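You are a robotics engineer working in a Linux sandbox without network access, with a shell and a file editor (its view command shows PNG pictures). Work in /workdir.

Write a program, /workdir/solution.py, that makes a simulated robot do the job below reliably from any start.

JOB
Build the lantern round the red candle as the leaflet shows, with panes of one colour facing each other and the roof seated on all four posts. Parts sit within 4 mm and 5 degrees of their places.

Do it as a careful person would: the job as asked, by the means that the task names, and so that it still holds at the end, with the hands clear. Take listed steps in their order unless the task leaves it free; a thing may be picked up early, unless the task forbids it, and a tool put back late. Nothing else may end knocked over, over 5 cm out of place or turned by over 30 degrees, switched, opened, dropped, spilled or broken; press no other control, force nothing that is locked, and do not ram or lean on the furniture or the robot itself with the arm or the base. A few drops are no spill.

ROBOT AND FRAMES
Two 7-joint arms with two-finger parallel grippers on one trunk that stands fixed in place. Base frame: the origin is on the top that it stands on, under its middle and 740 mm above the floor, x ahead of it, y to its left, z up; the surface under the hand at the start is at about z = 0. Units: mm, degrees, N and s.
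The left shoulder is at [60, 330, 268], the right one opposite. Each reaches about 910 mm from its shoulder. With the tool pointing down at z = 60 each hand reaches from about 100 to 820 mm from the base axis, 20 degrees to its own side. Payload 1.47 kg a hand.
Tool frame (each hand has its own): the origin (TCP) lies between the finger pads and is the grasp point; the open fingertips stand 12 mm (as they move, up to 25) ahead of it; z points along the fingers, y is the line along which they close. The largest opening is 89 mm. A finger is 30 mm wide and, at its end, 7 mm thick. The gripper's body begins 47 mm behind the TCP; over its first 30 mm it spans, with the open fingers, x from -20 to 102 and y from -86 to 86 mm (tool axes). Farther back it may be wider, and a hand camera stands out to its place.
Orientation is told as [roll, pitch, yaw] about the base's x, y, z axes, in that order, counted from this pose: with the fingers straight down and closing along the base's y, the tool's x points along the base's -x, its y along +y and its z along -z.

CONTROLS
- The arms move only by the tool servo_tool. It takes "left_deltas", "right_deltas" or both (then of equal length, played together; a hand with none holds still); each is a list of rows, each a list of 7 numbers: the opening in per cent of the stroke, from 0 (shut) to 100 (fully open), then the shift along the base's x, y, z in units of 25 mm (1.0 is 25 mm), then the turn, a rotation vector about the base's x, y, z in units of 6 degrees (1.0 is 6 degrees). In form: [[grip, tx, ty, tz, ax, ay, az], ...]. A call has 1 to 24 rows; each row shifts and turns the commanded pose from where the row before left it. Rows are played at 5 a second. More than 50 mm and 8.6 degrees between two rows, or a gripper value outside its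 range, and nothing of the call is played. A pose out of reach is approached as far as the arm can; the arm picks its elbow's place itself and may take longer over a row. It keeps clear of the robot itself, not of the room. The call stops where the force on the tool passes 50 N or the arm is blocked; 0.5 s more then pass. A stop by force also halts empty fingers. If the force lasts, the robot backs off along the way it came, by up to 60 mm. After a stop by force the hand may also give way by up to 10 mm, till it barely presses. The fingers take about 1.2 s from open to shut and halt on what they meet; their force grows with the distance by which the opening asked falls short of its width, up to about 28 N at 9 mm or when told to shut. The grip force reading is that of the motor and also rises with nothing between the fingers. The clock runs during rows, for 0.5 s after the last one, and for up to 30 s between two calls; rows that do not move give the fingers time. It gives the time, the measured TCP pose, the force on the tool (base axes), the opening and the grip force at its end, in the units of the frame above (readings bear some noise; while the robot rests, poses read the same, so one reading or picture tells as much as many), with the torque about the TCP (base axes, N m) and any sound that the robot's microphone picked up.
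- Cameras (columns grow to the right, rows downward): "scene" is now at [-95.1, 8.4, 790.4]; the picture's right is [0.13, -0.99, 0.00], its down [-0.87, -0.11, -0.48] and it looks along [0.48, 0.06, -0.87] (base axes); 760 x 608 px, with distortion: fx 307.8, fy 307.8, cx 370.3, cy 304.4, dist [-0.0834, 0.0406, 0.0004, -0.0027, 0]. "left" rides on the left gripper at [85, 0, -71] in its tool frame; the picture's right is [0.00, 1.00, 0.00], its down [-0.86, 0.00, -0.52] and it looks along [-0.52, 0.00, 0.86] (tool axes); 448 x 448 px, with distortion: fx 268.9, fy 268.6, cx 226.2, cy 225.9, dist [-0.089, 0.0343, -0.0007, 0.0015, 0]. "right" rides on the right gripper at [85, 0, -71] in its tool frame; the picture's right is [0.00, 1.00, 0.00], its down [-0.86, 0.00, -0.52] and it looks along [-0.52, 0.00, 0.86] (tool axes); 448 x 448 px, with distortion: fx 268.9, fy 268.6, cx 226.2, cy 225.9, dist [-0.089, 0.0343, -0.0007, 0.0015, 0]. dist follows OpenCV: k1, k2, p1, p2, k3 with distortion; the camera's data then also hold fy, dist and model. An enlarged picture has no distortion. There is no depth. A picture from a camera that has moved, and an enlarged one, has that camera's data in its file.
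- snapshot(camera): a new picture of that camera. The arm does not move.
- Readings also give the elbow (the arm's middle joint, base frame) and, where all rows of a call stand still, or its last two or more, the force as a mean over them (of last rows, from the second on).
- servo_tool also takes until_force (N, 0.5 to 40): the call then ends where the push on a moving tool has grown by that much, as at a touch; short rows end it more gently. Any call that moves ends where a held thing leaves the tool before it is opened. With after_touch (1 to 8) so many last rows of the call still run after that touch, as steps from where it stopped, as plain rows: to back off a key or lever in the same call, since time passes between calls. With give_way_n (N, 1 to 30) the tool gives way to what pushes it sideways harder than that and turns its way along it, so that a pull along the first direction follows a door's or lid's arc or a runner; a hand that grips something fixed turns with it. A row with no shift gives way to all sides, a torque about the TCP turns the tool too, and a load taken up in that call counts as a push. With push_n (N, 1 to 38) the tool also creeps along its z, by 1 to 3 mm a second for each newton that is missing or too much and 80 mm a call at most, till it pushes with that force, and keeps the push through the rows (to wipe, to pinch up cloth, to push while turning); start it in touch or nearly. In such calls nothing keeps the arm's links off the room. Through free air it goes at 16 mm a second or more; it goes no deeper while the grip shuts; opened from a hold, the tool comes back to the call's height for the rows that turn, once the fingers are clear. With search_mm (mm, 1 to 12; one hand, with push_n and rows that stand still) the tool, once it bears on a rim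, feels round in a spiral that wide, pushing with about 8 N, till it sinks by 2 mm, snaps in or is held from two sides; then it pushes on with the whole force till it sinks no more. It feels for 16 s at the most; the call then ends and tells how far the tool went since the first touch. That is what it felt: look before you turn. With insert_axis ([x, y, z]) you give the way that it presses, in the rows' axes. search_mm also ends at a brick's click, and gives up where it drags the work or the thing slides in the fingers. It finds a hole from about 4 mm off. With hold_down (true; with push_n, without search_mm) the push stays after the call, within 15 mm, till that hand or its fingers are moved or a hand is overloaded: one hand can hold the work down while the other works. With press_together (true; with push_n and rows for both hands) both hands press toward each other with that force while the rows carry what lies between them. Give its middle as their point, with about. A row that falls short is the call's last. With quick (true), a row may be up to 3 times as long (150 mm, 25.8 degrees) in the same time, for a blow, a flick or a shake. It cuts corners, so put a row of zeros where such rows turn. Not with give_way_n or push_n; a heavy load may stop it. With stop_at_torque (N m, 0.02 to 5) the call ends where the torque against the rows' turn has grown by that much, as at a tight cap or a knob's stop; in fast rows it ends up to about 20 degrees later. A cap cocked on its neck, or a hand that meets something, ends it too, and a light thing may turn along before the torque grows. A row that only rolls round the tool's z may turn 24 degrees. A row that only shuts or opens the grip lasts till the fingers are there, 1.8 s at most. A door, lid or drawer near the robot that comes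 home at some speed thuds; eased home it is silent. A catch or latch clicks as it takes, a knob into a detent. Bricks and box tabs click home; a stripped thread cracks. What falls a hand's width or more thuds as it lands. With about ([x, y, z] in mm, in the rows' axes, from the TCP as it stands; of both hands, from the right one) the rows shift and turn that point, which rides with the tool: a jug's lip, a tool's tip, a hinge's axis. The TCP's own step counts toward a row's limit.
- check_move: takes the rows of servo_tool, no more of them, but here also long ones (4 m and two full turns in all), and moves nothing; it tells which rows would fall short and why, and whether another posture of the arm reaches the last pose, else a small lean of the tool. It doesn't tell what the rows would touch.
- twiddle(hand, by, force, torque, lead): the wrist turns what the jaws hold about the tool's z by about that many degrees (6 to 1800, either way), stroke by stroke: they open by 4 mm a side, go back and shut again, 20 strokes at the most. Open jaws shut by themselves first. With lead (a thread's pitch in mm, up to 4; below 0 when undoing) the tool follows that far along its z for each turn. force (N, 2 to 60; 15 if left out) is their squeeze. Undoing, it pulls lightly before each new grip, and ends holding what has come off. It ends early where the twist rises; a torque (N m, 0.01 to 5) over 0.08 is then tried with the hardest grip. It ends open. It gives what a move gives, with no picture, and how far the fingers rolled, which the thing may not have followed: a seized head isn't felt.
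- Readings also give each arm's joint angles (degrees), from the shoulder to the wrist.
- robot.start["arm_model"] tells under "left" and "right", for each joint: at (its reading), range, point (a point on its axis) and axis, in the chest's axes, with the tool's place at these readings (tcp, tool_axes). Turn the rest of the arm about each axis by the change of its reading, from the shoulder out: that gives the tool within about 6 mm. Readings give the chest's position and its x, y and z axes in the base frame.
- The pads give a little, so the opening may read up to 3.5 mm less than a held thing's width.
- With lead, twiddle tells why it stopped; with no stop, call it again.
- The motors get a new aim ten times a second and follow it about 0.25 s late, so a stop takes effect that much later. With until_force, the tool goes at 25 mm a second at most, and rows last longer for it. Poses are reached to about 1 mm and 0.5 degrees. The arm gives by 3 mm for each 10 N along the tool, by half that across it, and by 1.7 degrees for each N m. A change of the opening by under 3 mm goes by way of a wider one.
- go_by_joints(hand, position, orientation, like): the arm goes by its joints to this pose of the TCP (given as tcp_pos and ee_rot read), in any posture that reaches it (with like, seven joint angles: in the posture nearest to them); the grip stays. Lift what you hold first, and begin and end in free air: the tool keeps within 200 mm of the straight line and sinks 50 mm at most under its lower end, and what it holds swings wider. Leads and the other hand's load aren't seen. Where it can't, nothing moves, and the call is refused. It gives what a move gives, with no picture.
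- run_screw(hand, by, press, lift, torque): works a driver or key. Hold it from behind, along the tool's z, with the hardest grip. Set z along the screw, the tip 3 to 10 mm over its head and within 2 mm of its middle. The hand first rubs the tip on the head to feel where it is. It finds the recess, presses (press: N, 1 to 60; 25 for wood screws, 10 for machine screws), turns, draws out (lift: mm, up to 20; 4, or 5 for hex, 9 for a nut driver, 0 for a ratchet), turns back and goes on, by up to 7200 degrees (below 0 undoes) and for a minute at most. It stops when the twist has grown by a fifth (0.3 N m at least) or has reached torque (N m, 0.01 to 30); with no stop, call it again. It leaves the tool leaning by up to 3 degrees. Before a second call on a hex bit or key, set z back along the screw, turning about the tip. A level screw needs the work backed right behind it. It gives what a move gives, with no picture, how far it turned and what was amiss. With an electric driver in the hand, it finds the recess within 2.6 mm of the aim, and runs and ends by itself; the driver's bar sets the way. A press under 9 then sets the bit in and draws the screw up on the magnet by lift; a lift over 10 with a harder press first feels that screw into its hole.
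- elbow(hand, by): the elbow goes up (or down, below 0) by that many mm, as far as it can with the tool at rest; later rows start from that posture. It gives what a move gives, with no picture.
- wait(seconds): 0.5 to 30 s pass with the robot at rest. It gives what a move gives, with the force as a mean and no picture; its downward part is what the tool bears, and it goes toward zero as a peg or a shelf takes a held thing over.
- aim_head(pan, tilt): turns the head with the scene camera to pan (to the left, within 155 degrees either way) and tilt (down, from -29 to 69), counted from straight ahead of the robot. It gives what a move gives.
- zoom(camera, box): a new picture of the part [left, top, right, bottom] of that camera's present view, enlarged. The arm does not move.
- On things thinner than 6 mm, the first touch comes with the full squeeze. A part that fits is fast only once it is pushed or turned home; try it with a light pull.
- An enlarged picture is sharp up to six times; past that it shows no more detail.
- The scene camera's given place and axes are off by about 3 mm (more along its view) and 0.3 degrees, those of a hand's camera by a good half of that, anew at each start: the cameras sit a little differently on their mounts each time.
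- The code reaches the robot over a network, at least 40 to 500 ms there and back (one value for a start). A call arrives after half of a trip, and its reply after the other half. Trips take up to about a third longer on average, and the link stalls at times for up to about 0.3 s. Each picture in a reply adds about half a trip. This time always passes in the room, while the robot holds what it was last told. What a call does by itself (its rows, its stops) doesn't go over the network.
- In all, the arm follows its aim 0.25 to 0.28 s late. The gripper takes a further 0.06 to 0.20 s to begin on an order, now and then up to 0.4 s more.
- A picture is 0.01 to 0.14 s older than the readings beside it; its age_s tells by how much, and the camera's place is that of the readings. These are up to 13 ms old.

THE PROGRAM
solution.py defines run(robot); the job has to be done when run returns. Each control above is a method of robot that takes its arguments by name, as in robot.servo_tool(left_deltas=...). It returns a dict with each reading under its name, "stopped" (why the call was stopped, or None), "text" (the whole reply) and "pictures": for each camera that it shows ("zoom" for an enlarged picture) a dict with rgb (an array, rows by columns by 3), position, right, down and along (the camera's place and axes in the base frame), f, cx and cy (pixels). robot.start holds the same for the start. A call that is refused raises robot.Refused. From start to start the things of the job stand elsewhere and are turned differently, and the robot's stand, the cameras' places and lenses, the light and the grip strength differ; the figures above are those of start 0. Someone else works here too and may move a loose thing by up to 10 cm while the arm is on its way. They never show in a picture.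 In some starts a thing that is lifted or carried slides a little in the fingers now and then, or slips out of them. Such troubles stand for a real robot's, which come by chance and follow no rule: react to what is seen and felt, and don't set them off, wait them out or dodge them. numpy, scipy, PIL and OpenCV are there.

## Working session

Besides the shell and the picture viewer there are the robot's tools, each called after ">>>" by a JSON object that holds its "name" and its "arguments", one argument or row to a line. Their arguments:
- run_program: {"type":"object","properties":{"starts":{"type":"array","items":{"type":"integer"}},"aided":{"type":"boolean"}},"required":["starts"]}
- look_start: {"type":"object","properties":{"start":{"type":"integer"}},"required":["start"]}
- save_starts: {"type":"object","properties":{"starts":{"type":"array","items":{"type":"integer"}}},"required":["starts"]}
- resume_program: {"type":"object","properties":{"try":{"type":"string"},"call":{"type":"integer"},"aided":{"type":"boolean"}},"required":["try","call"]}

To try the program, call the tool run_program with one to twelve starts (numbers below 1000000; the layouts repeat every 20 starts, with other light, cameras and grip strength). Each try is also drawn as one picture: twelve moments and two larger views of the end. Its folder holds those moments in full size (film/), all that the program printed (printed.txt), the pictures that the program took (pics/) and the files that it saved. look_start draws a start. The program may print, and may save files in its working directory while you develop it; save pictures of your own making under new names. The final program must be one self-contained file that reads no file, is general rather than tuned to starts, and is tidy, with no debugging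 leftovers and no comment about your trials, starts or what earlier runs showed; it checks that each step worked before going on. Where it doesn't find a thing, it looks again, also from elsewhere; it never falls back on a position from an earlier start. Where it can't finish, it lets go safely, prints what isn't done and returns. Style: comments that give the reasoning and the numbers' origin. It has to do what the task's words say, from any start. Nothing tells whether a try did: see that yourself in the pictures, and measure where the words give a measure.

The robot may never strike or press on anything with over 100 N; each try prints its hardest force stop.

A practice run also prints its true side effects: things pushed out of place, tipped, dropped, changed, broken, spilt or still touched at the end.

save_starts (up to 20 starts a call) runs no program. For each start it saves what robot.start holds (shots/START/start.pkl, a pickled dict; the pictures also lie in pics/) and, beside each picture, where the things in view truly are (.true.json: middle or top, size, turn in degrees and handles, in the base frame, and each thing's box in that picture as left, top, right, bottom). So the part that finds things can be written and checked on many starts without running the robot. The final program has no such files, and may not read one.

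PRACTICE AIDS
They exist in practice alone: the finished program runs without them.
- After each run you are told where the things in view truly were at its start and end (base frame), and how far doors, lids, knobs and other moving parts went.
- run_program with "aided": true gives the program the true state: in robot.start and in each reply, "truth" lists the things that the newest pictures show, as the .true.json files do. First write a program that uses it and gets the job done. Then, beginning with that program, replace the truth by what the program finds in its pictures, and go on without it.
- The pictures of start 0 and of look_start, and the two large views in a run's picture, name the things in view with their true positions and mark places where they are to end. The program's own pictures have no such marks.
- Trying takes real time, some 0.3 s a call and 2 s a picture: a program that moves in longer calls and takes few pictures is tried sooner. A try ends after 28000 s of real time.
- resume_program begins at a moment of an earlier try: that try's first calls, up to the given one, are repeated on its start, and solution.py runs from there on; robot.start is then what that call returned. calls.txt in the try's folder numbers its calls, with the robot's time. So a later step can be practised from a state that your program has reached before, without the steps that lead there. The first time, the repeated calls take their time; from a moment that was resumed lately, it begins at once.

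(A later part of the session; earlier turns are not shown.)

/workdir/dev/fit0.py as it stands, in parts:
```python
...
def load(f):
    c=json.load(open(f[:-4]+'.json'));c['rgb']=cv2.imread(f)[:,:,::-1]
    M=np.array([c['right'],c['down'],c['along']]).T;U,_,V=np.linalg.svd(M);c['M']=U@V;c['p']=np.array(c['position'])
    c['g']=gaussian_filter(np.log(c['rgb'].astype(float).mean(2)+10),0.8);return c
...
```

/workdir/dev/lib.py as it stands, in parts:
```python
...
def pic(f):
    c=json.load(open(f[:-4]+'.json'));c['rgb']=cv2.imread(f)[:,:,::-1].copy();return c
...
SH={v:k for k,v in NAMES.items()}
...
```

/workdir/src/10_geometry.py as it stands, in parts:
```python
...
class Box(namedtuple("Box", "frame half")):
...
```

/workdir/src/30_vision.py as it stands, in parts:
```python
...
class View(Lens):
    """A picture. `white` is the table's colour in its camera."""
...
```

>>> {"name": "run_program", "arguments": {
  "starts": [0,2,3,5,6,8,9,10,11,12],
  "aided": true
}}

```text
start 0: the program ran to its end; ended at 202 s after 162 calls; force stops 0; side effects: ln roof was dropped, not set down; ln candle was dropped, not set down; ln pane2 was dropped, not set down; picture: runs/019_start0/film.png
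truly, at the start (base frame, mm): lantern foot middle [403.0, 62.0, 12.0], turned 44.0 degrees; pillar candle middle [526.0, 364.0, 40.0], turned -100.0 degrees; grooved post middle [361.0, 383.0, 83.0], turned 60.0 degrees; grooved post middle [333.0, 336.0, 83.0], turned 150.0 degrees; grooved post middle [306.0, 288.0, 83.0], turned -30.0 degrees; grooved post middle [279.0, 240.0, 83.0], turned 150.0 degrees; amber pane middle [438.0, -84.0, 68.0], turned -5.0 degrees; frosted pane middle [434.0, -128.0, 68.0], turned -5.0 degrees; amber pane middle [427.0, -215.0, 68.0], turned -5.0 degrees; frosted pane middle [431.0, -168.0, 68.0], turned -5.0 degrees; lantern roof middle [182.0, -219.0, 33.0], turned 86.0 degrees; post block middle [320.0, 312.0, 15.0], turned -120.0 degrees; pane block middle [433.0, -148.0, 15.0], turned -95.0 degrees; leaflet middle [621.0, 87.0, 133.0], turned -92.0 degrees; wooden lid middle [638.0, 470.0, 79.0], turned -96.0 degrees; candle middle [638.0, 470.0, 40.0], turned -96.0 degrees
truly, at the end (base frame, mm): lantern foot middle [403.0, 62.0, 12.0], turned 44.0 degrees; pillar candle middle [540.0, 394.0, 40.0], turned -65.0 degrees; grooved post middle [361.0, 383.0, 83.0], turned 60.0 degrees; grooved post middle [333.0, 336.0, 83.0], turned 150.0 degrees; grooved post middle [306.0, 288.0, 83.0], turned -30.0 degrees; grooved post middle [278.0, 240.0, 83.0], turned 149.0 degrees; amber pane middle [438.0, -84.0, 68.0], turned -5.0 degrees; frosted pane middle [434.0, -128.0, 68.0], turned -5.0 degrees; amber pane middle [428.0, -189.0, 83.0], turned -5.0 degrees; frosted pane middle [431.0, -167.0, 68.0], turned -5.0 degrees; lantern roof middle [178.0, -214.0, 33.0], turned 81.0 degrees; post block middle [320.0, 312.0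, 15.0], turned -120.0 degrees; wooden lid middle [638.0, 470.0, 79.0], turned -96.0 degrees
[ 96   107] SOUND heard: thud
[123   144] SOUND heard: thud
[148   179] SOUND heard: thud
[162   202] END

start 2: the program ran to its end; ended at 117 s after 95 calls; force stops 0; side effects: none; picture: runs/019_start2/film.png
truly, at the start (base frame, mm): lantern foot middle [429.0, 8.0, 12.0], turned -84.0 degrees; pillar candle middle [250.0, -118.0, 40.0], turned 34.0 degrees; grooved post middle [346.0, 389.0, 83.0], turned 98.0 degrees; grooved post middle [354.0, 335.0, 83.0], turned -172.0 degrees; grooved post middle [362.0, 280.0, 83.0], turned 8.0 degrees; grooved post middle [370.0, 226.0, 83.0], turned -172.0 degrees; amber pane middle [451.0, -167.0, 68.0], turned 5.0 degrees; frosted pane middle [455.0, -211.0, 68.0], turned 5.0 degrees; amber pane middle [463.0, -298.0, 68.0], turned 5.0 degrees; frosted pane middle [458.0, -251.0, 68.0], turned 5.0 degrees; lantern roof middle [256.0, 90.0, 33.0], turned 70.0 degrees; post block middle [358.0, 308.0, 15.0], turned -82.0 degrees; pane block middle [457.0, -231.0, 15.0], turned -85.0 degrees; leaflet middle [637.0, 0.0, 133.0], turned -90.0 degrees; wooden lid middle [638.0, 420.0, 79.0], turned -96.0 degrees; candle middle [638.0, 420.0, 40.0], turned -96.0 degrees
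truly, at the end (base frame, mm): lantern foot middle [429.0, 8.0, 12.0], turned -84.0 degrees; pillar candle middle [250.0, -118.0, 40.0], turned 34.0 degrees; grooved post middle [346.0, 389.0, 83.0], turned 98.0 degrees; grooved post middle [354.0, 335.0, 83.0], turned -172.0 degrees; grooved post middle [362.0, 280.0, 83.0], turned 8.0 degrees; grooved post middle [380.0, 164.0, 29.0], turned -172.0 degrees; amber pane middle [451.0, -167.0, 68.0], turned 5.0 degrees; frosted pane middle [455.0, -211.0, 68.0], turned 5.0 degrees; amber pane middle [463.0, -295.0, 68.0], turned 5.0 degrees; frosted pane middle [458.0, -251.0, 68.0], turned 5.0 degrees; lantern roof middle [256.0, 90.0, 33.0], turned 70.0 degrees; pane block middle [457.0, -231.0, 15.0], turned -85.0 degrees; leaflet middle [637.0, 0.0, 133.0], turned -90.0 degrees; post block middle [358.0, 308.0, 15.0], turned -82.0 degrees; wooden lid middle [638.0, 420.0, 79.0], turned -96.0 degrees
  File "solution.py", line 795, in move
    raise Trouble(f"the {self.side} arm fell short ({stopped})")
<run_path>.Trouble: the right arm fell short (stopped in row 1 (right hand): the held thing left the tool; the commanded pose is now the measured one)

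[ 95   117] END

start 3: the program ran to its end; ended at 223 s after 164 calls; force stops 0; side effects: ln roof was dropped, not set down; ln pane2 was dropped, not set down; ln candle was dropped, not set down; picture: runs/019_start3/film.png
truly, at the start (base frame, mm): lantern foot middle [413.0, 142.0, 12.0], turned -2.0 degrees; pillar candle middle [266.0, 159.0, 40.0], turned 131.0 degrees; grooved post middle [361.0, 465.0, 83.0], turned 109.0 degrees; grooved post middle [379.0, 413.0, 83.0], turned -161.0 degrees; grooved post middle [397.0, 361.0, 83.0], turned 19.0 degrees; grooved post middle [416.0, 309.0, 83.0], turned -161.0 degrees; amber pane middle [452.0, -109.0, 68.0], turned -1.0 degrees; frosted pane middle [451.0, -153.0, 68.0], turned -1.0 degrees; amber pane middle [449.0, -241.0, 68.0], turned -1.0 degrees; frosted pane middle [450.0, -194.0, 68.0], turned -1.0 degrees; lantern roof middle [194.0, 5.0, 33.0], turned -150.0 degrees; pane block middle [451.0, -173.0, 15.0], turned -91.0 degrees; leaflet middle [632.0, 111.0, 133.0], turned -90.0 degrees; post block middle [388.0, 387.0, 15.0], turned -71.0 degrees; wooden lid middle [638.0, 520.0, 79.0], turned -96.0 degrees
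truly, at the end (base frame, mm): lantern foot middle [413.0, 142.0, 12.0], turned -2.0 degrees; pillar candle middle [264.0, 142.0, 40.0], turned 106.0 degrees; grooved post middle [361.0, 465.0, 83.0], turned 109.0 degrees; grooved post middle [379.0, 413.0, 83.0], turned -161.0 degrees; grooved post middle [397.0, 361.0, 83.0], turned 19.0 degrees; grooved post middle [415.0, 288.0, 105.0], turned -151.0 degrees; amber pane middle [452.0, -109.0, 68.0], turned -1.0 degrees; frosted pane middle [451.0, -153.0, 68.0], turned -1.0 degrees; amber pane middle [441.0, -185.0, 87.0], turned -1.0 degrees; frosted pane middle [450.0, -198.0, 68.0], turned -1.0 degrees; lantern roof middle [296.0, 50.0, 63.0], turned -156.0 degrees; leaflet middle [632.0, 111.0, 133.0], turned -90.0 degrees; pane block middle [451.0, -173.0, 15.0], turned -91.0 degrees
[ 98   121] SOUND heard: thud
[125   162] SOUND heard: thud
[164   223] END

start 5: the program ran to its end; ended at 221 s after 167 calls; force stops 0; side effects: ln candle was dropped, not set down; ln pane2 was dropped, not set down; ln roof was dropped, not set down; picture: runs/019_start5/film.png
truly, at the start (base frame, mm): lantern foot middle [348.0, 14.0, 12.0], turned 6.0 degrees; pillar candle middle [257.0, 243.0, 40.0], turned -4.0 degrees; grooved post middle [344.0, 288.0, 83.0], turned 127.0 degrees; grooved post middle [377.0, 244.0, 83.0], turned -143.0 degrees; grooved post middle [410.0, 200.0, 83.0], turned 37.0 degrees; grooved post middle [444.0, 157.0, 83.0], turned -143.0 degrees; amber pane middle [454.0, -205.0, 68.0], turned 0.0 degrees; frosted pane middle [454.0, -249.0, 68.0], turned 0.0 degrees; amber pane middle [453.0, -337.0, 68.0], turned 0.0 degrees; frosted pane middle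 [453.0, -289.0, 68.0], turned 0.0 degrees; lantern roof middle [163.0, -101.0, 33.0], turned 40.0 degrees; post block middle [394.0, 222.0, 15.0], turned -53.0 degrees; pane block middle [454.0, -269.0, 15.0], turned -90.0 degrees; leaflet middle [626.0, -14.0, 133.0], turned -90.0 degrees
truly, at the end (base frame, mm): lantern foot middle [348.0, 14.0, 12.0], turned 6.0 degrees; pillar candle middle [281.0, 331.0, 25.0], turned -18.0 degrees; grooved post middle [344.0, 288.0, 83.0], turned 127.0 degrees; grooved post middle [377.0, 244.0, 83.0], turned -143.0 degrees; grooved post middle [410.0, 200.0, 83.0], turned 37.0 degrees; grooved post middle [490.0, 194.0, 31.0], turned 37.0 degrees; amber pane middle [454.0, -205.0, 68.0], turned 0.0 degrees; frosted pane middle [454.0, -249.0, 68.0], turned 0.0 degrees; amber pane middle [433.0, -284.0, 88.0], turned 0.0 degrees; frosted pane middle [454.0, -294.0, 68.0], turned 0.0 degrees; lantern roof middle [226.0, -92.0, 44.0], turned 44.0 degrees; wooden lid middle [638.0, 420.0, 79.0], turned -96.0 degrees; post block middle [394.0, 222.0, 15.0], turned -53.0 degrees
[ 66    78] SOUND heard: thud
[ 97   115] SOUND heard: thud
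[122   150] SOUND heard: thud
[153   198] SOUND heard: thud
[167   220] END

start 6: the program ran to its end; ended at 214 s after 165 calls; force stops 0; side effects: ln pane2 was dropped, not set down; ln candle was dropped, not set down; ln roof was dropped, not set down; picture: runs/019_start6/film.png
truly, at the start (base frame, mm): lantern foot middle [357.0, 42.0, 12.0], turned 171.0 degrees; pillar candle middle [191.0, 126.0, 40.0], turned 150.0 degrees; grooved post middle [370.0, 356.0, 83.0], turned 109.0 degrees; grooved post middle [388.0, 304.0, 83.0], turned -161.0 degrees; grooved post middle [406.0, 252.0, 83.0], turned 19.0 degrees; grooved post middle [424.0, 200.0, 83.0], turned -161.0 degrees; amber pane middle [387.0, -222.0, 68.0], turned 1.0 degrees; frosted pane middle [388.0, -266.0, 68.0], turned 1.0 degrees; amber pane middle [389.0, -354.0, 68.0], turned 1.0 degrees; frosted pane middle [388.0, -307.0, 68.0], turned 1.0 degrees; lantern roof middle [211.0, -219.0, 33.0], turned 125.0 degrees; pane block middle [388.0, -286.0, 15.0], turned -89.0 degrees; leaflet middle [609.0, 55.0, 133.0], turned -91.0 degrees; post block middle [397.0, 278.0, 15.0], turned -71.0 degrees
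truly, at the end (base frame, mm): lantern foot middle [357.0, 42.0, 12.0], turned 171.0 degrees; pillar candle middle [191.0, 125.0, 40.0], turned 145.0 degrees; grooved post middle [370.0, 356.0, 83.0], turned 109.0 degrees; grooved post middle [388.0, 304.0, 83.0], turned -161.0 degrees; grooved post middle [406.0, 252.0, 83.0], turned 19.0 degrees; grooved post middle [410.0, 167.0, 105.0], turned -149.0 degrees; amber pane middle [387.0, -222.0, 68.0], turned 1.0 degrees; frosted pane middle [388.0, -266.0, 68.0], turned 1.0 degrees; amber pane middle [379.0, -353.0, 77.0], turned 1.0 degrees; frosted pane middle [388.0, -309.0, 68.0], turned 1.0 degrees; lantern roof middle [217.0, -219.0, 33.0], turned 122.0 degrees; post block middle [397.0, 278.0, 15.0], turned -71.0 degrees; pane block middle [388.0, -287.0, 15.0], turned -89.0 degrees; wooden lid middle [638.0, 420.0, 79.0], turned -96.0 degrees
[ 67    74] SOUND heard: thud
[ 97   109] SOUND heard: thud
[121   146] SOUND heard: thud
[149   188] SOUND heard: thud
[165   213] END

start 8: the program ran to its end; ended at 262 s after 168 calls; force stops 0; side effects: ln roof was dropped, not set down; ln pane2 was dropped, not set down; ln candle was dropped, not set down; picture: runs/019_start8/film.png
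truly, at the start (base frame, mm): lantern foot middle [427.0, 41.0, 12.0], turned -96.0 degrees; pillar candle middle [375.0, -97.0, 40.0], turned -123.0 degrees; grooved post middle [472.0, 377.0, 83.0], turned 77.0 degrees; grooved post middle [460.0, 323.0, 83.0], turned 167.0 degrees; grooved post middle [447.0, 270.0, 83.0], turned -13.0 degrees; grooved post middle [435.0, 216.0, 83.0], turned 167.0 degrees; amber pane middle [436.0, -217.0, 68.0], turned 1.0 degrees; frosted pane middle [437.0, -261.0, 68.0], turned 1.0 degrees; amber pane middle [438.0, -349.0, 68.0], turned 1.0 degrees; frosted pane middle [438.0, -301.0, 68.0], turned 1.0 degrees; lantern roof middle [172.0, -175.0, 33.0], turned -133.0 degrees; post block middle [453.0, 297.0, 15.0], turned -103.0 degrees; pane block middle [437.0, -281.0, 15.0], turned -89.0 degrees; leaflet middle [637.0, 0.0, 133.0], turned -90.0 degrees; wooden lid middle [638.0, 420.0, 79.0], turned -96.0 degrees; candle middle [638.0, 420.0, 40.0], turned -96.0 degrees
truly, at the end (base frame, mm): lantern foot middle [427.0, 41.0, 12.0], turned -96.0 degrees; pillar candle middle [430.0, -91.0, 40.0], turned -118.0 degrees; grooved post middle [472.0, 377.0, 83.0], turned 77.0 degrees; grooved post middle [460.0, 323.0, 83.0], turned 167.0 degrees; grooved post middle [447.0, 270.0, 83.0], turned -13.0 degrees; grooved post middle [430.0, 158.0, 75.0], turned 179.0 degrees; amber pane middle [436.0, -217.0, 68.0], turned 1.0 degrees; frosted pane middle [437.0, -261.0, 68.0], turned 1.0 degrees; amber pane middle [439.0, -348.0, 68.0], turned 1.0 degrees; frosted pane middle [438.0, -301.0, 68.0], turned 1.0 degrees; lantern roof middle [172.0, -179.0, 33.0], turned -129.0 degrees; post block middle [453.0, 297.0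, 15.0], turned -103.0 degrees; wooden lid middle [638.0, 420.0, 79.0], turned -96.0 degrees
[ 67    96] SOUND heard: thud
[125   190] SOUND heard: thud
[152   234] SOUND heard: thud
[168   262] END

start 9: the program ran to its end; ended at 234 s after 163 calls; force stops 0; side effects: none; picture: runs/019_start9/film.png
truly, at the start (base frame, mm): lantern foot middle [339.0, 34.0, 12.0], turned -14.0 degrees; pillar candle middle [100.0, 93.0, 40.0], turned 11.0 degrees; grooved post middle [297.0, 371.0, 83.0], turned 88.0 degrees; grooved post middle [295.0, 316.0, 83.0], turned 178.0 degrees; grooved post middle [293.0, 261.0, 83.0], turned -2.0 degrees; grooved post middle [291.0, 206.0, 83.0], turned 178.0 degrees; amber pane middle [374.0, -145.0, 68.0], turned 1.0 degrees; frosted pane middle [374.0, -189.0, 68.0], turned 1.0 degrees; amber pane middle [376.0, -277.0, 68.0], turned 1.0 degrees; frosted pane middle [375.0, -230.0, 68.0], turned 1.0 degrees; lantern roof middle [179.0, -187.0, 33.0], turned 3.0 degrees; pane block middle [375.0, -210.0, 15.0], turned -89.0 degrees; post block middle [294.0, 288.0, 15.0], turned -92.0 degrees; leaflet middle [555.0, -19.0, 133.0], turned -93.0 degrees; wooden lid middle [588.0, 420.0, 79.0], turned -96.0 degrees; candle middle [588.0, 420.0, 40.0], turned -96.0 degrees
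truly, at the end (base frame, mm): lantern foot middle [339.0, 34.0, 12.0], turned -14.0 degrees; pillar candle middle [224.0, 62.0, 40.0], turned 11.0 degrees; grooved post middle [297.0, 371.0, 83.0], turned 88.0 degrees; grooved post middle [295.0, 316.0, 83.0], turned 178.0 degrees; grooved post middle [293.0, 261.0, 83.0], turned -2.0 degrees; grooved post middle [364.0, 197.0, 29.0], turned -2.0 degrees; amber pane middle [374.0, -145.0, 68.0], turned 1.0 degrees; frosted pane middle [374.0, -189.0, 68.0], turned 1.0 degrees; amber pane middle [377.0, -334.0, 20.0], turned 0.0 degrees; frosted pane middle [375.0, -230.0, 68.0], turned 1.0 degrees; lantern roof middle [181.0, -191.0, 33.0], turned -2.0 degrees; wooden lid middle [588.0, 420.0, 79.0], turned -96.0 degrees; post block middle [294.0, 288.0, 15.0], turned -92.0 degrees; wooden lid middle [613.0, 515.0, 79.0], turned -82.0 degrees; pane block middle [375.0, -210.0, 15.0], turned -89.0 degrees; candle middle [588.0, 420.0, 40.0], turned -96.0 degrees
[ 66    82] SOUND heard: thud
[ 97   124] SOUND heard: thud
[122   162] SOUND heard: thud
[149   209] SOUND heard: thud
[163   234] END

start 10: the program ran to its end; ended at 217 s after 163 calls; force stops 0; side effects: ln roof was dropped, not set down; ln candle was dropped, not set down; ln pane2 was dropped, not set down; picture: runs/019_start10/film.png
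truly, at the start (base frame, mm): lantern foot middle [287.0, 91.0, 12.0], turned 99.0 degrees; pillar candle middle [427.0, 141.0, 40.0], turned 4.0 degrees; grooved post middle [472.0, 465.0, 83.0], turned 64.0 degrees; grooved post middle [447.0, 416.0, 83.0], turned 154.0 degrees; grooved post middle [423.0, 366.0, 83.0], turned -26.0 degrees; grooved post middle [399.0, 317.0, 83.0], turned 154.0 degrees; amber pane middle [460.0, 26.0, 68.0], turned 3.0 degrees; frosted pane middle [462.0, -18.0, 68.0], turned 3.0 degrees; amber pane middle [466.0, -106.0, 68.0], turned 3.0 degrees; frosted pane middle [464.0, -58.0, 68.0], turned 3.0 degrees; lantern roof middle [296.0, -135.0, 33.0], turned 178.0 degrees; post block middle [435.0, 391.0, 15.0], turned -116.0 degrees; pane block middle [463.0, -38.0, 15.0], turned -87.0 degrees; leaflet middle [637.0, 100.0, 133.0], turned -90.0 degrees; wooden lid middle [638.0, 520.0, 79.0], turned -96.0 degrees; candle middle [638.0, 520.0, 40.0], turned -96.0 degrees
truly, at the end (base frame, mm): lantern foot middle [287.0, 91.0, 12.0], turned 99.0 degrees; pillar candle middle [430.0, 132.0, 40.0], turned 8.0 degrees; grooved post middle [472.0, 465.0, 83.0], turned 64.0 degrees; grooved post middle [447.0, 416.0, 83.0], turned 154.0 degrees; grooved post middle [423.0, 366.0, 83.0], turned -26.0 degrees; grooved post middle [412.0, 249.0, 27.0], turned -148.0 degrees; amber pane middle [460.0, 25.0, 68.0], turned 3.0 degrees; frosted pane middle [462.0, -14.0, 68.0], turned 3.0 degrees; amber pane middle [412.0, -29.0, 87.0], turned 0.0 degrees; frosted pane middle [464.0, -59.0, 68.0], turned 3.0 degrees; lantern roof middle [301.0, -142.0, 33.0], turned -180.0 degrees; post block middle [435.0, 391.0, 15.0], turned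 -116.0 degrees; pane block middle [463.0, -39.0, 15.0], turned -87.0 degrees; wooden lid middle [638.0, 520.0, 79.0], turned -96.0 degrees
[ 97   116] SOUND heard: thud
[124   158] SOUND heard: thud
[148   191] SOUND heard: thud
[163   216] END

start 11: the program ran to its end; ended at 257 s after 166 calls; force stops 0; side effects: ln roof was dropped, not set down; ln pane2 was dropped, not set down; ln candle was dropped, not set down; picture: runs/019_start11/film.png
truly, at the start (base frame, mm): lantern foot middle [342.0, 32.0, 12.0], turned 77.0 degrees; pillar candle middle [210.0, 29.0, 40.0], turned -71.0 degrees; grooved post middle [432.0, 367.0, 83.0], turned 71.0 degrees; grooved post middle [414.0, 315.0, 83.0], turned 161.0 degrees; grooved post middle [397.0, 263.0, 83.0], turned -19.0 degrees; grooved post middle [379.0, 211.0, 83.0], turned 161.0 degrees; amber pane middle [462.0, -178.0, 68.0], turned -3.0 degrees; frosted pane middle [460.0, -222.0, 68.0], turned -3.0 degrees; amber pane middle [456.0, -310.0, 68.0], turned -3.0 degrees; frosted pane middle [458.0, -262.0, 68.0], turned -3.0 degrees; lantern roof middle [196.0, -191.0, 33.0], turned -54.0 degrees; pane block middle [459.0, -242.0, 15.0], turned -93.0 degrees; post block middle [405.0, 289.0, 15.0], turned -109.0 degrees; leaflet middle [601.0, 82.0, 133.0], turned -91.0 degrees; wooden lid middle [638.0, 420.0, 79.0], turned -96.0 degrees; candle middle [638.0, 420.0, 40.0], turned -96.0 degrees
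truly, at the end (base frame, mm): lantern foot middle [342.0, 32.0, 12.0], turned 77.0 degrees; pillar candle middle [236.0, 45.0, 40.0], turned -108.0 degrees; grooved post middle [432.0, 367.0, 83.0], turned 71.0 degrees; grooved post middle [414.0, 315.0, 83.0], turned 161.0 degrees; grooved post middle [397.0, 263.0, 83.0], turned -19.0 degrees; grooved post middle [433.0, 182.0, 31.0], turned -19.0 degrees; amber pane middle [462.0, -178.0, 68.0], turned -3.0 degrees; frosted pane middle [460.0, -222.0, 68.0], turned -3.0 degrees; amber pane middle [453.0, -280.0, 85.0], turned -3.0 degrees; frosted pane middle [458.0, -261.0, 68.0], turned -3.0 degrees; lantern roof middle [215.0, -158.0, 33.0], turned -53.0 degrees; post block middle [405.0, 289.0, 15.0], turned -109.0 degrees; wooden lid middle [638.0, 420.0, 79.0], turned -96.0 degrees
[ 66    93] SOUND heard: thud
[ 97   136] SOUND heard: thud
[122   177] SOUND heard: thud
[152   231] SOUND heard: thud
[166   257] END

start 12: the program ran to its end; ended at 217 s after 160 calls; force stops 0; side effects: ln candle was dropped, not set down; ln pane2 was dropped, not set down; ln roof was dropped, not set down; picture: runs/019_start12/film.png
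truly, at the start (base frame, mm): lantern foot middle [410.0, -47.0, 12.0], turned -101.0 degrees; pillar candle middle [194.0, 17.0, 40.0], turned -11.0 degrees; grooved post middle [444.0, 287.0, 83.0], turned 62.0 degrees; grooved post middle [418.0, 239.0, 83.0], turned 152.0 degrees; grooved post middle [393.0, 190.0, 83.0], turned -28.0 degrees; grooved post middle [367.0, 141.0, 83.0], turned 152.0 degrees; amber pane middle [391.0, -212.0, 68.0], turned 6.0 degrees; frosted pane middle [396.0, -256.0, 68.0], turned 6.0 degrees; amber pane middle [406.0, -343.0, 68.0], turned 6.0 degrees; frosted pane middle [401.0, -296.0, 68.0], turned 6.0 degrees; lantern roof middle [222.0, -151.0, 33.0], turned -86.0 degrees; pane block middle [398.0, -276.0, 15.0], turned -84.0 degrees; post block middle [406.0, 214.0, 15.0], turned -118.0 degrees; leaflet middle [627.0, 48.0, 133.0], turned -88.0 degrees
truly, at the end (base frame, mm): lantern foot middle [410.0, -47.0, 12.0], turned -101.0 degrees; pillar candle middle [193.0, 16.0, 40.0], turned -12.0 degrees; grooved post middle [444.0, 287.0, 83.0], turned 62.0 degrees; grooved post middle [418.0, 239.0, 83.0], turned 152.0 degrees; grooved post middle [393.0, 190.0, 83.0], turned -28.0 degrees; grooved post middle [332.0, 30.0, 9.0], turned 169.0 degrees; amber pane middle [391.0, -212.0, 68.0], turned 6.0 degrees; frosted pane middle [396.0, -255.0, 68.0], turned 6.0 degrees; amber pane middle [398.0, -317.0, 84.0], turned 6.0 degrees; frosted pane middle [400.0, -295.0, 68.0], turned 6.0 degrees; lantern roof middle [223.0, -147.0, 33.0], turned -89.0 degrees; pane block middle [398.0, -276.0, 15.0], turned -84.0 degrees; wooden lid middle [638.0, 420.0, 79.0], turned -96.0 degrees; post block middle [406.0,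 214.0, 15.0], turned -118.0 degrees
[ 67    85] SOUND heard: thud
[ 97   123] SOUND heard: thud
[122   165] SOUND heard: thud
[148   204] SOUND heard: thud
[160   216] END
```

```bash
cd /workdir; tail -22 runs/019_start2/log.txt | cut -c1-200 | grep -v "^  " ; cat >> dev/lib.py <<'E'
def drops(run='019'):
    for R in sorted(glob.glob(f'/workdir/runs/{run}_start*'),key=lambda s:int(s.split('start')[-1])):
        files=[f for f in sorted(glob.glob(R+'/pics/*.png'),key=lambda f:int(f.split('/')[-1].split('_')[0])) if not f.split('/')[-1].startswith('000_')]
        try: D=pickle.load(open(R+'/drops.pkl','rb'))
        except OSError: continue
        for name,near,recs,things,far,truth in D:
            yield dict(start=int(R.split('start')[-1]),name=name,shape=SH[name],near=near,things=[(SH[n],T) for n,T in things],far=far,truth=truth,
                       views=lambda recs=recs,files=files:[View(pic(files[i-1]),m,[Box(*b) for b in own],w) for i,m,own,w in recs])
E
cat > dev/t_show.py <<'E'
from lib import *
name=sys.argv[1]; k=int(sys.argv[2]) if len(sys.argv)>2 else 0
ims=[]
for d in drops():
    if d['name']!=name: continue
    v=d['views'](); im=v[k%len(v)].rgb.clip(0,255).astype(np.uint8)[:,:,::-1].copy()
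    cv2.putText(im,'%d (%d)'%(d['start'],len(v)),(5,20),0,.6,(0,255,255),1); ims.append(cv2.resize(im,(336,336),interpolation=cv2.INTER_AREA))
while len(ims)%5: ims.append(ims[0]*0)
cv2.imwrite('/tmp/m_%s.png'%name,np.vstack([np.hstack(ims[i:i+5]) for i in range(0,len(ims),5)]))
E
cd dev; python3 t_show.py post; python3 t_show.py pane 1
```

```text
[ 95   117] STOP stopped in row 1 (right hand): the held thing left the tool; the commanded pose is now the measured one
[ 95   117]   SHORT [ 462.6 -297.5  153.9] [ 462.5 -297.5  210. ] "t: 117.1\nleft_tcp_pos: [329.7, 449.3, 389.3]\nleft_ee_rot: [-0.1, 0.1, -90.0]\nleft_contact_force: [0.4, 0.2, 0.4]\nleft_wrist_torqu
<run_path>.Trouble: the right arm fell short (stopped in row 1 (right hand): the held thing left the tool; the commanded pose is now the measured one)

[ 95   117] END
```

View /tmp/m_post.png

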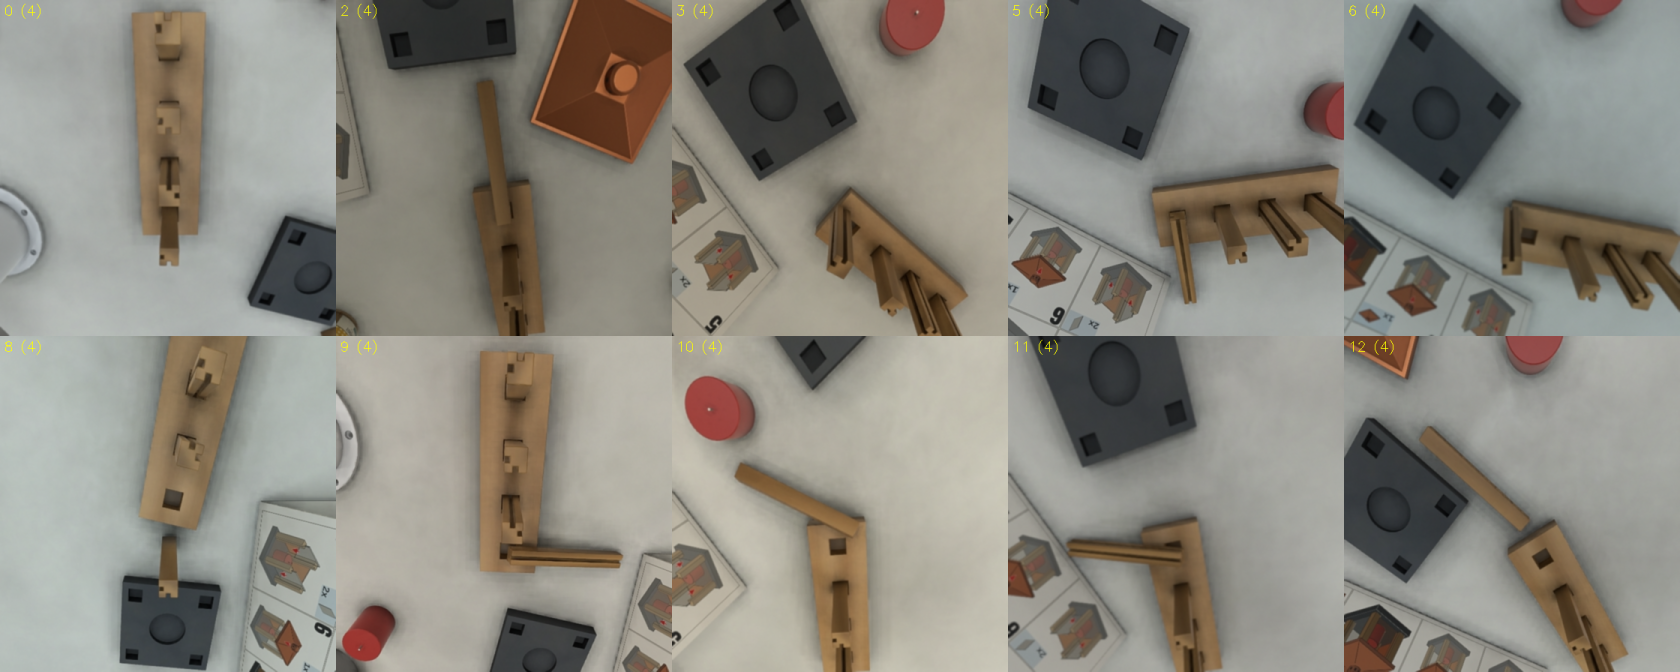

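View /tmp/m_pane.png

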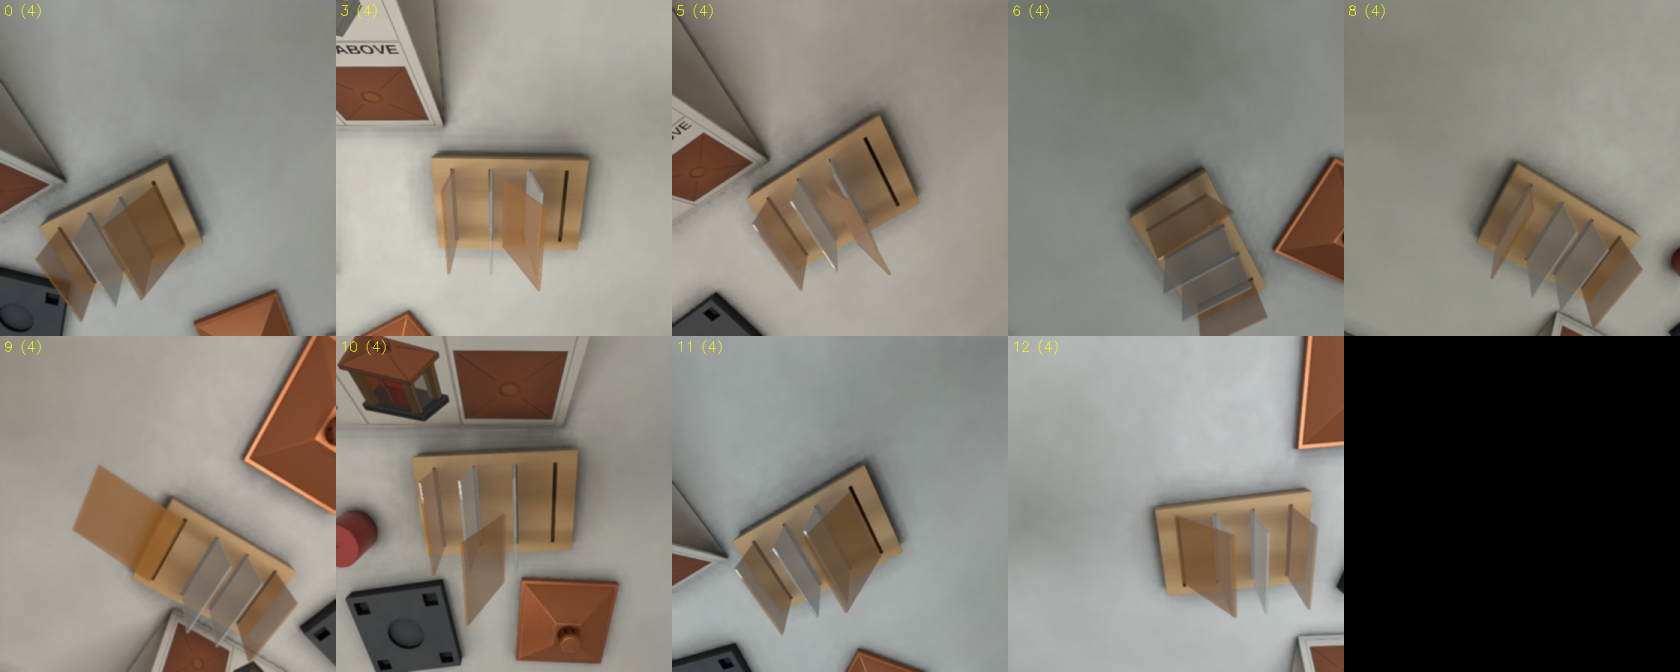

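```bash
cd /workdir/dev; python3 t_show.py candle 1; python3 t_show.py roof 1; python3 -c "
import cv2,numpy as np
a=np.vstack([cv2.imread('/tmp/m_%s.png'%n) for n in ('candle','roof')]); cv2.imwrite('/tmp/m.png',cv2.resize(a,None,fx=.7,fy=.7,interpolation=cv2.INTER_AREA))"; grep -n "feel grasp\|SLIP\|STOP\|plan\|Trouble\|trouble" ../runs/019_start2/log.txt | cut -c1-160; tail -5 ../runs/019_start2/calls.txt | cut -c1-250
```

```text
38:[ 55    63]   plan left cost 0 [(array([370., 226., 227.]), 99, 'tilt 0'), (array([370., 226., 142.]), 99, 'tilt 0'), (array([473.,  60., 142.]), 96, 'tilt 0
41:[ 61    73]   feel grasp False lowest 125.11 off [-0.04 -0.37 -0.92] F [-0.1  0.9 -0.5]
42:[ 62    74]   feel grasp False lowest 118.21 off [ 0.76 -0.27 -0.82] F [-0.5 -0.1 -0.2]
57:[ 85   102]   plan right cost 284 [(array([ 463., -298.,  207.]), -175, 'tilt 0'), (array([ 463., -298.,  122.]), -175, 'tilt 0'), (array([435., -41., 138.])
60:[ 91   110]   feel grasp False lowest 103.72 off [ 0.02  0.31 -1.1 ] F [ 0.1 -0.4  0.3]
61:[ 92   112]   feel grasp False lowest 97.32 off [-0.98  0.01 -0.5 ] F [ 0.3  0.3 -0.2]
62:[ 94   116]   SLIP at [ 462.5 -297.5  154.1] w 0.0
63:[ 94   116] REAL SLIP
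65:[ 95   117] STOP stopped in row 1 (right hand): the held thing left the tool; the commanded pose is now the measured one
83:    raise Trouble(f"the {self.side} arm fell short ({stopped})")
84:<run_path>.Trouble: the right arm fell short (stopped in row 1 (right hand): the held thing left the tool; the commanded pose is now the measured one)
91 110.5 s servo_tool
92 111.9 s servo_tool
93 113.8 s servo_tool
94 116.3 s servo_tool
95 117.1 s servo_tool
```

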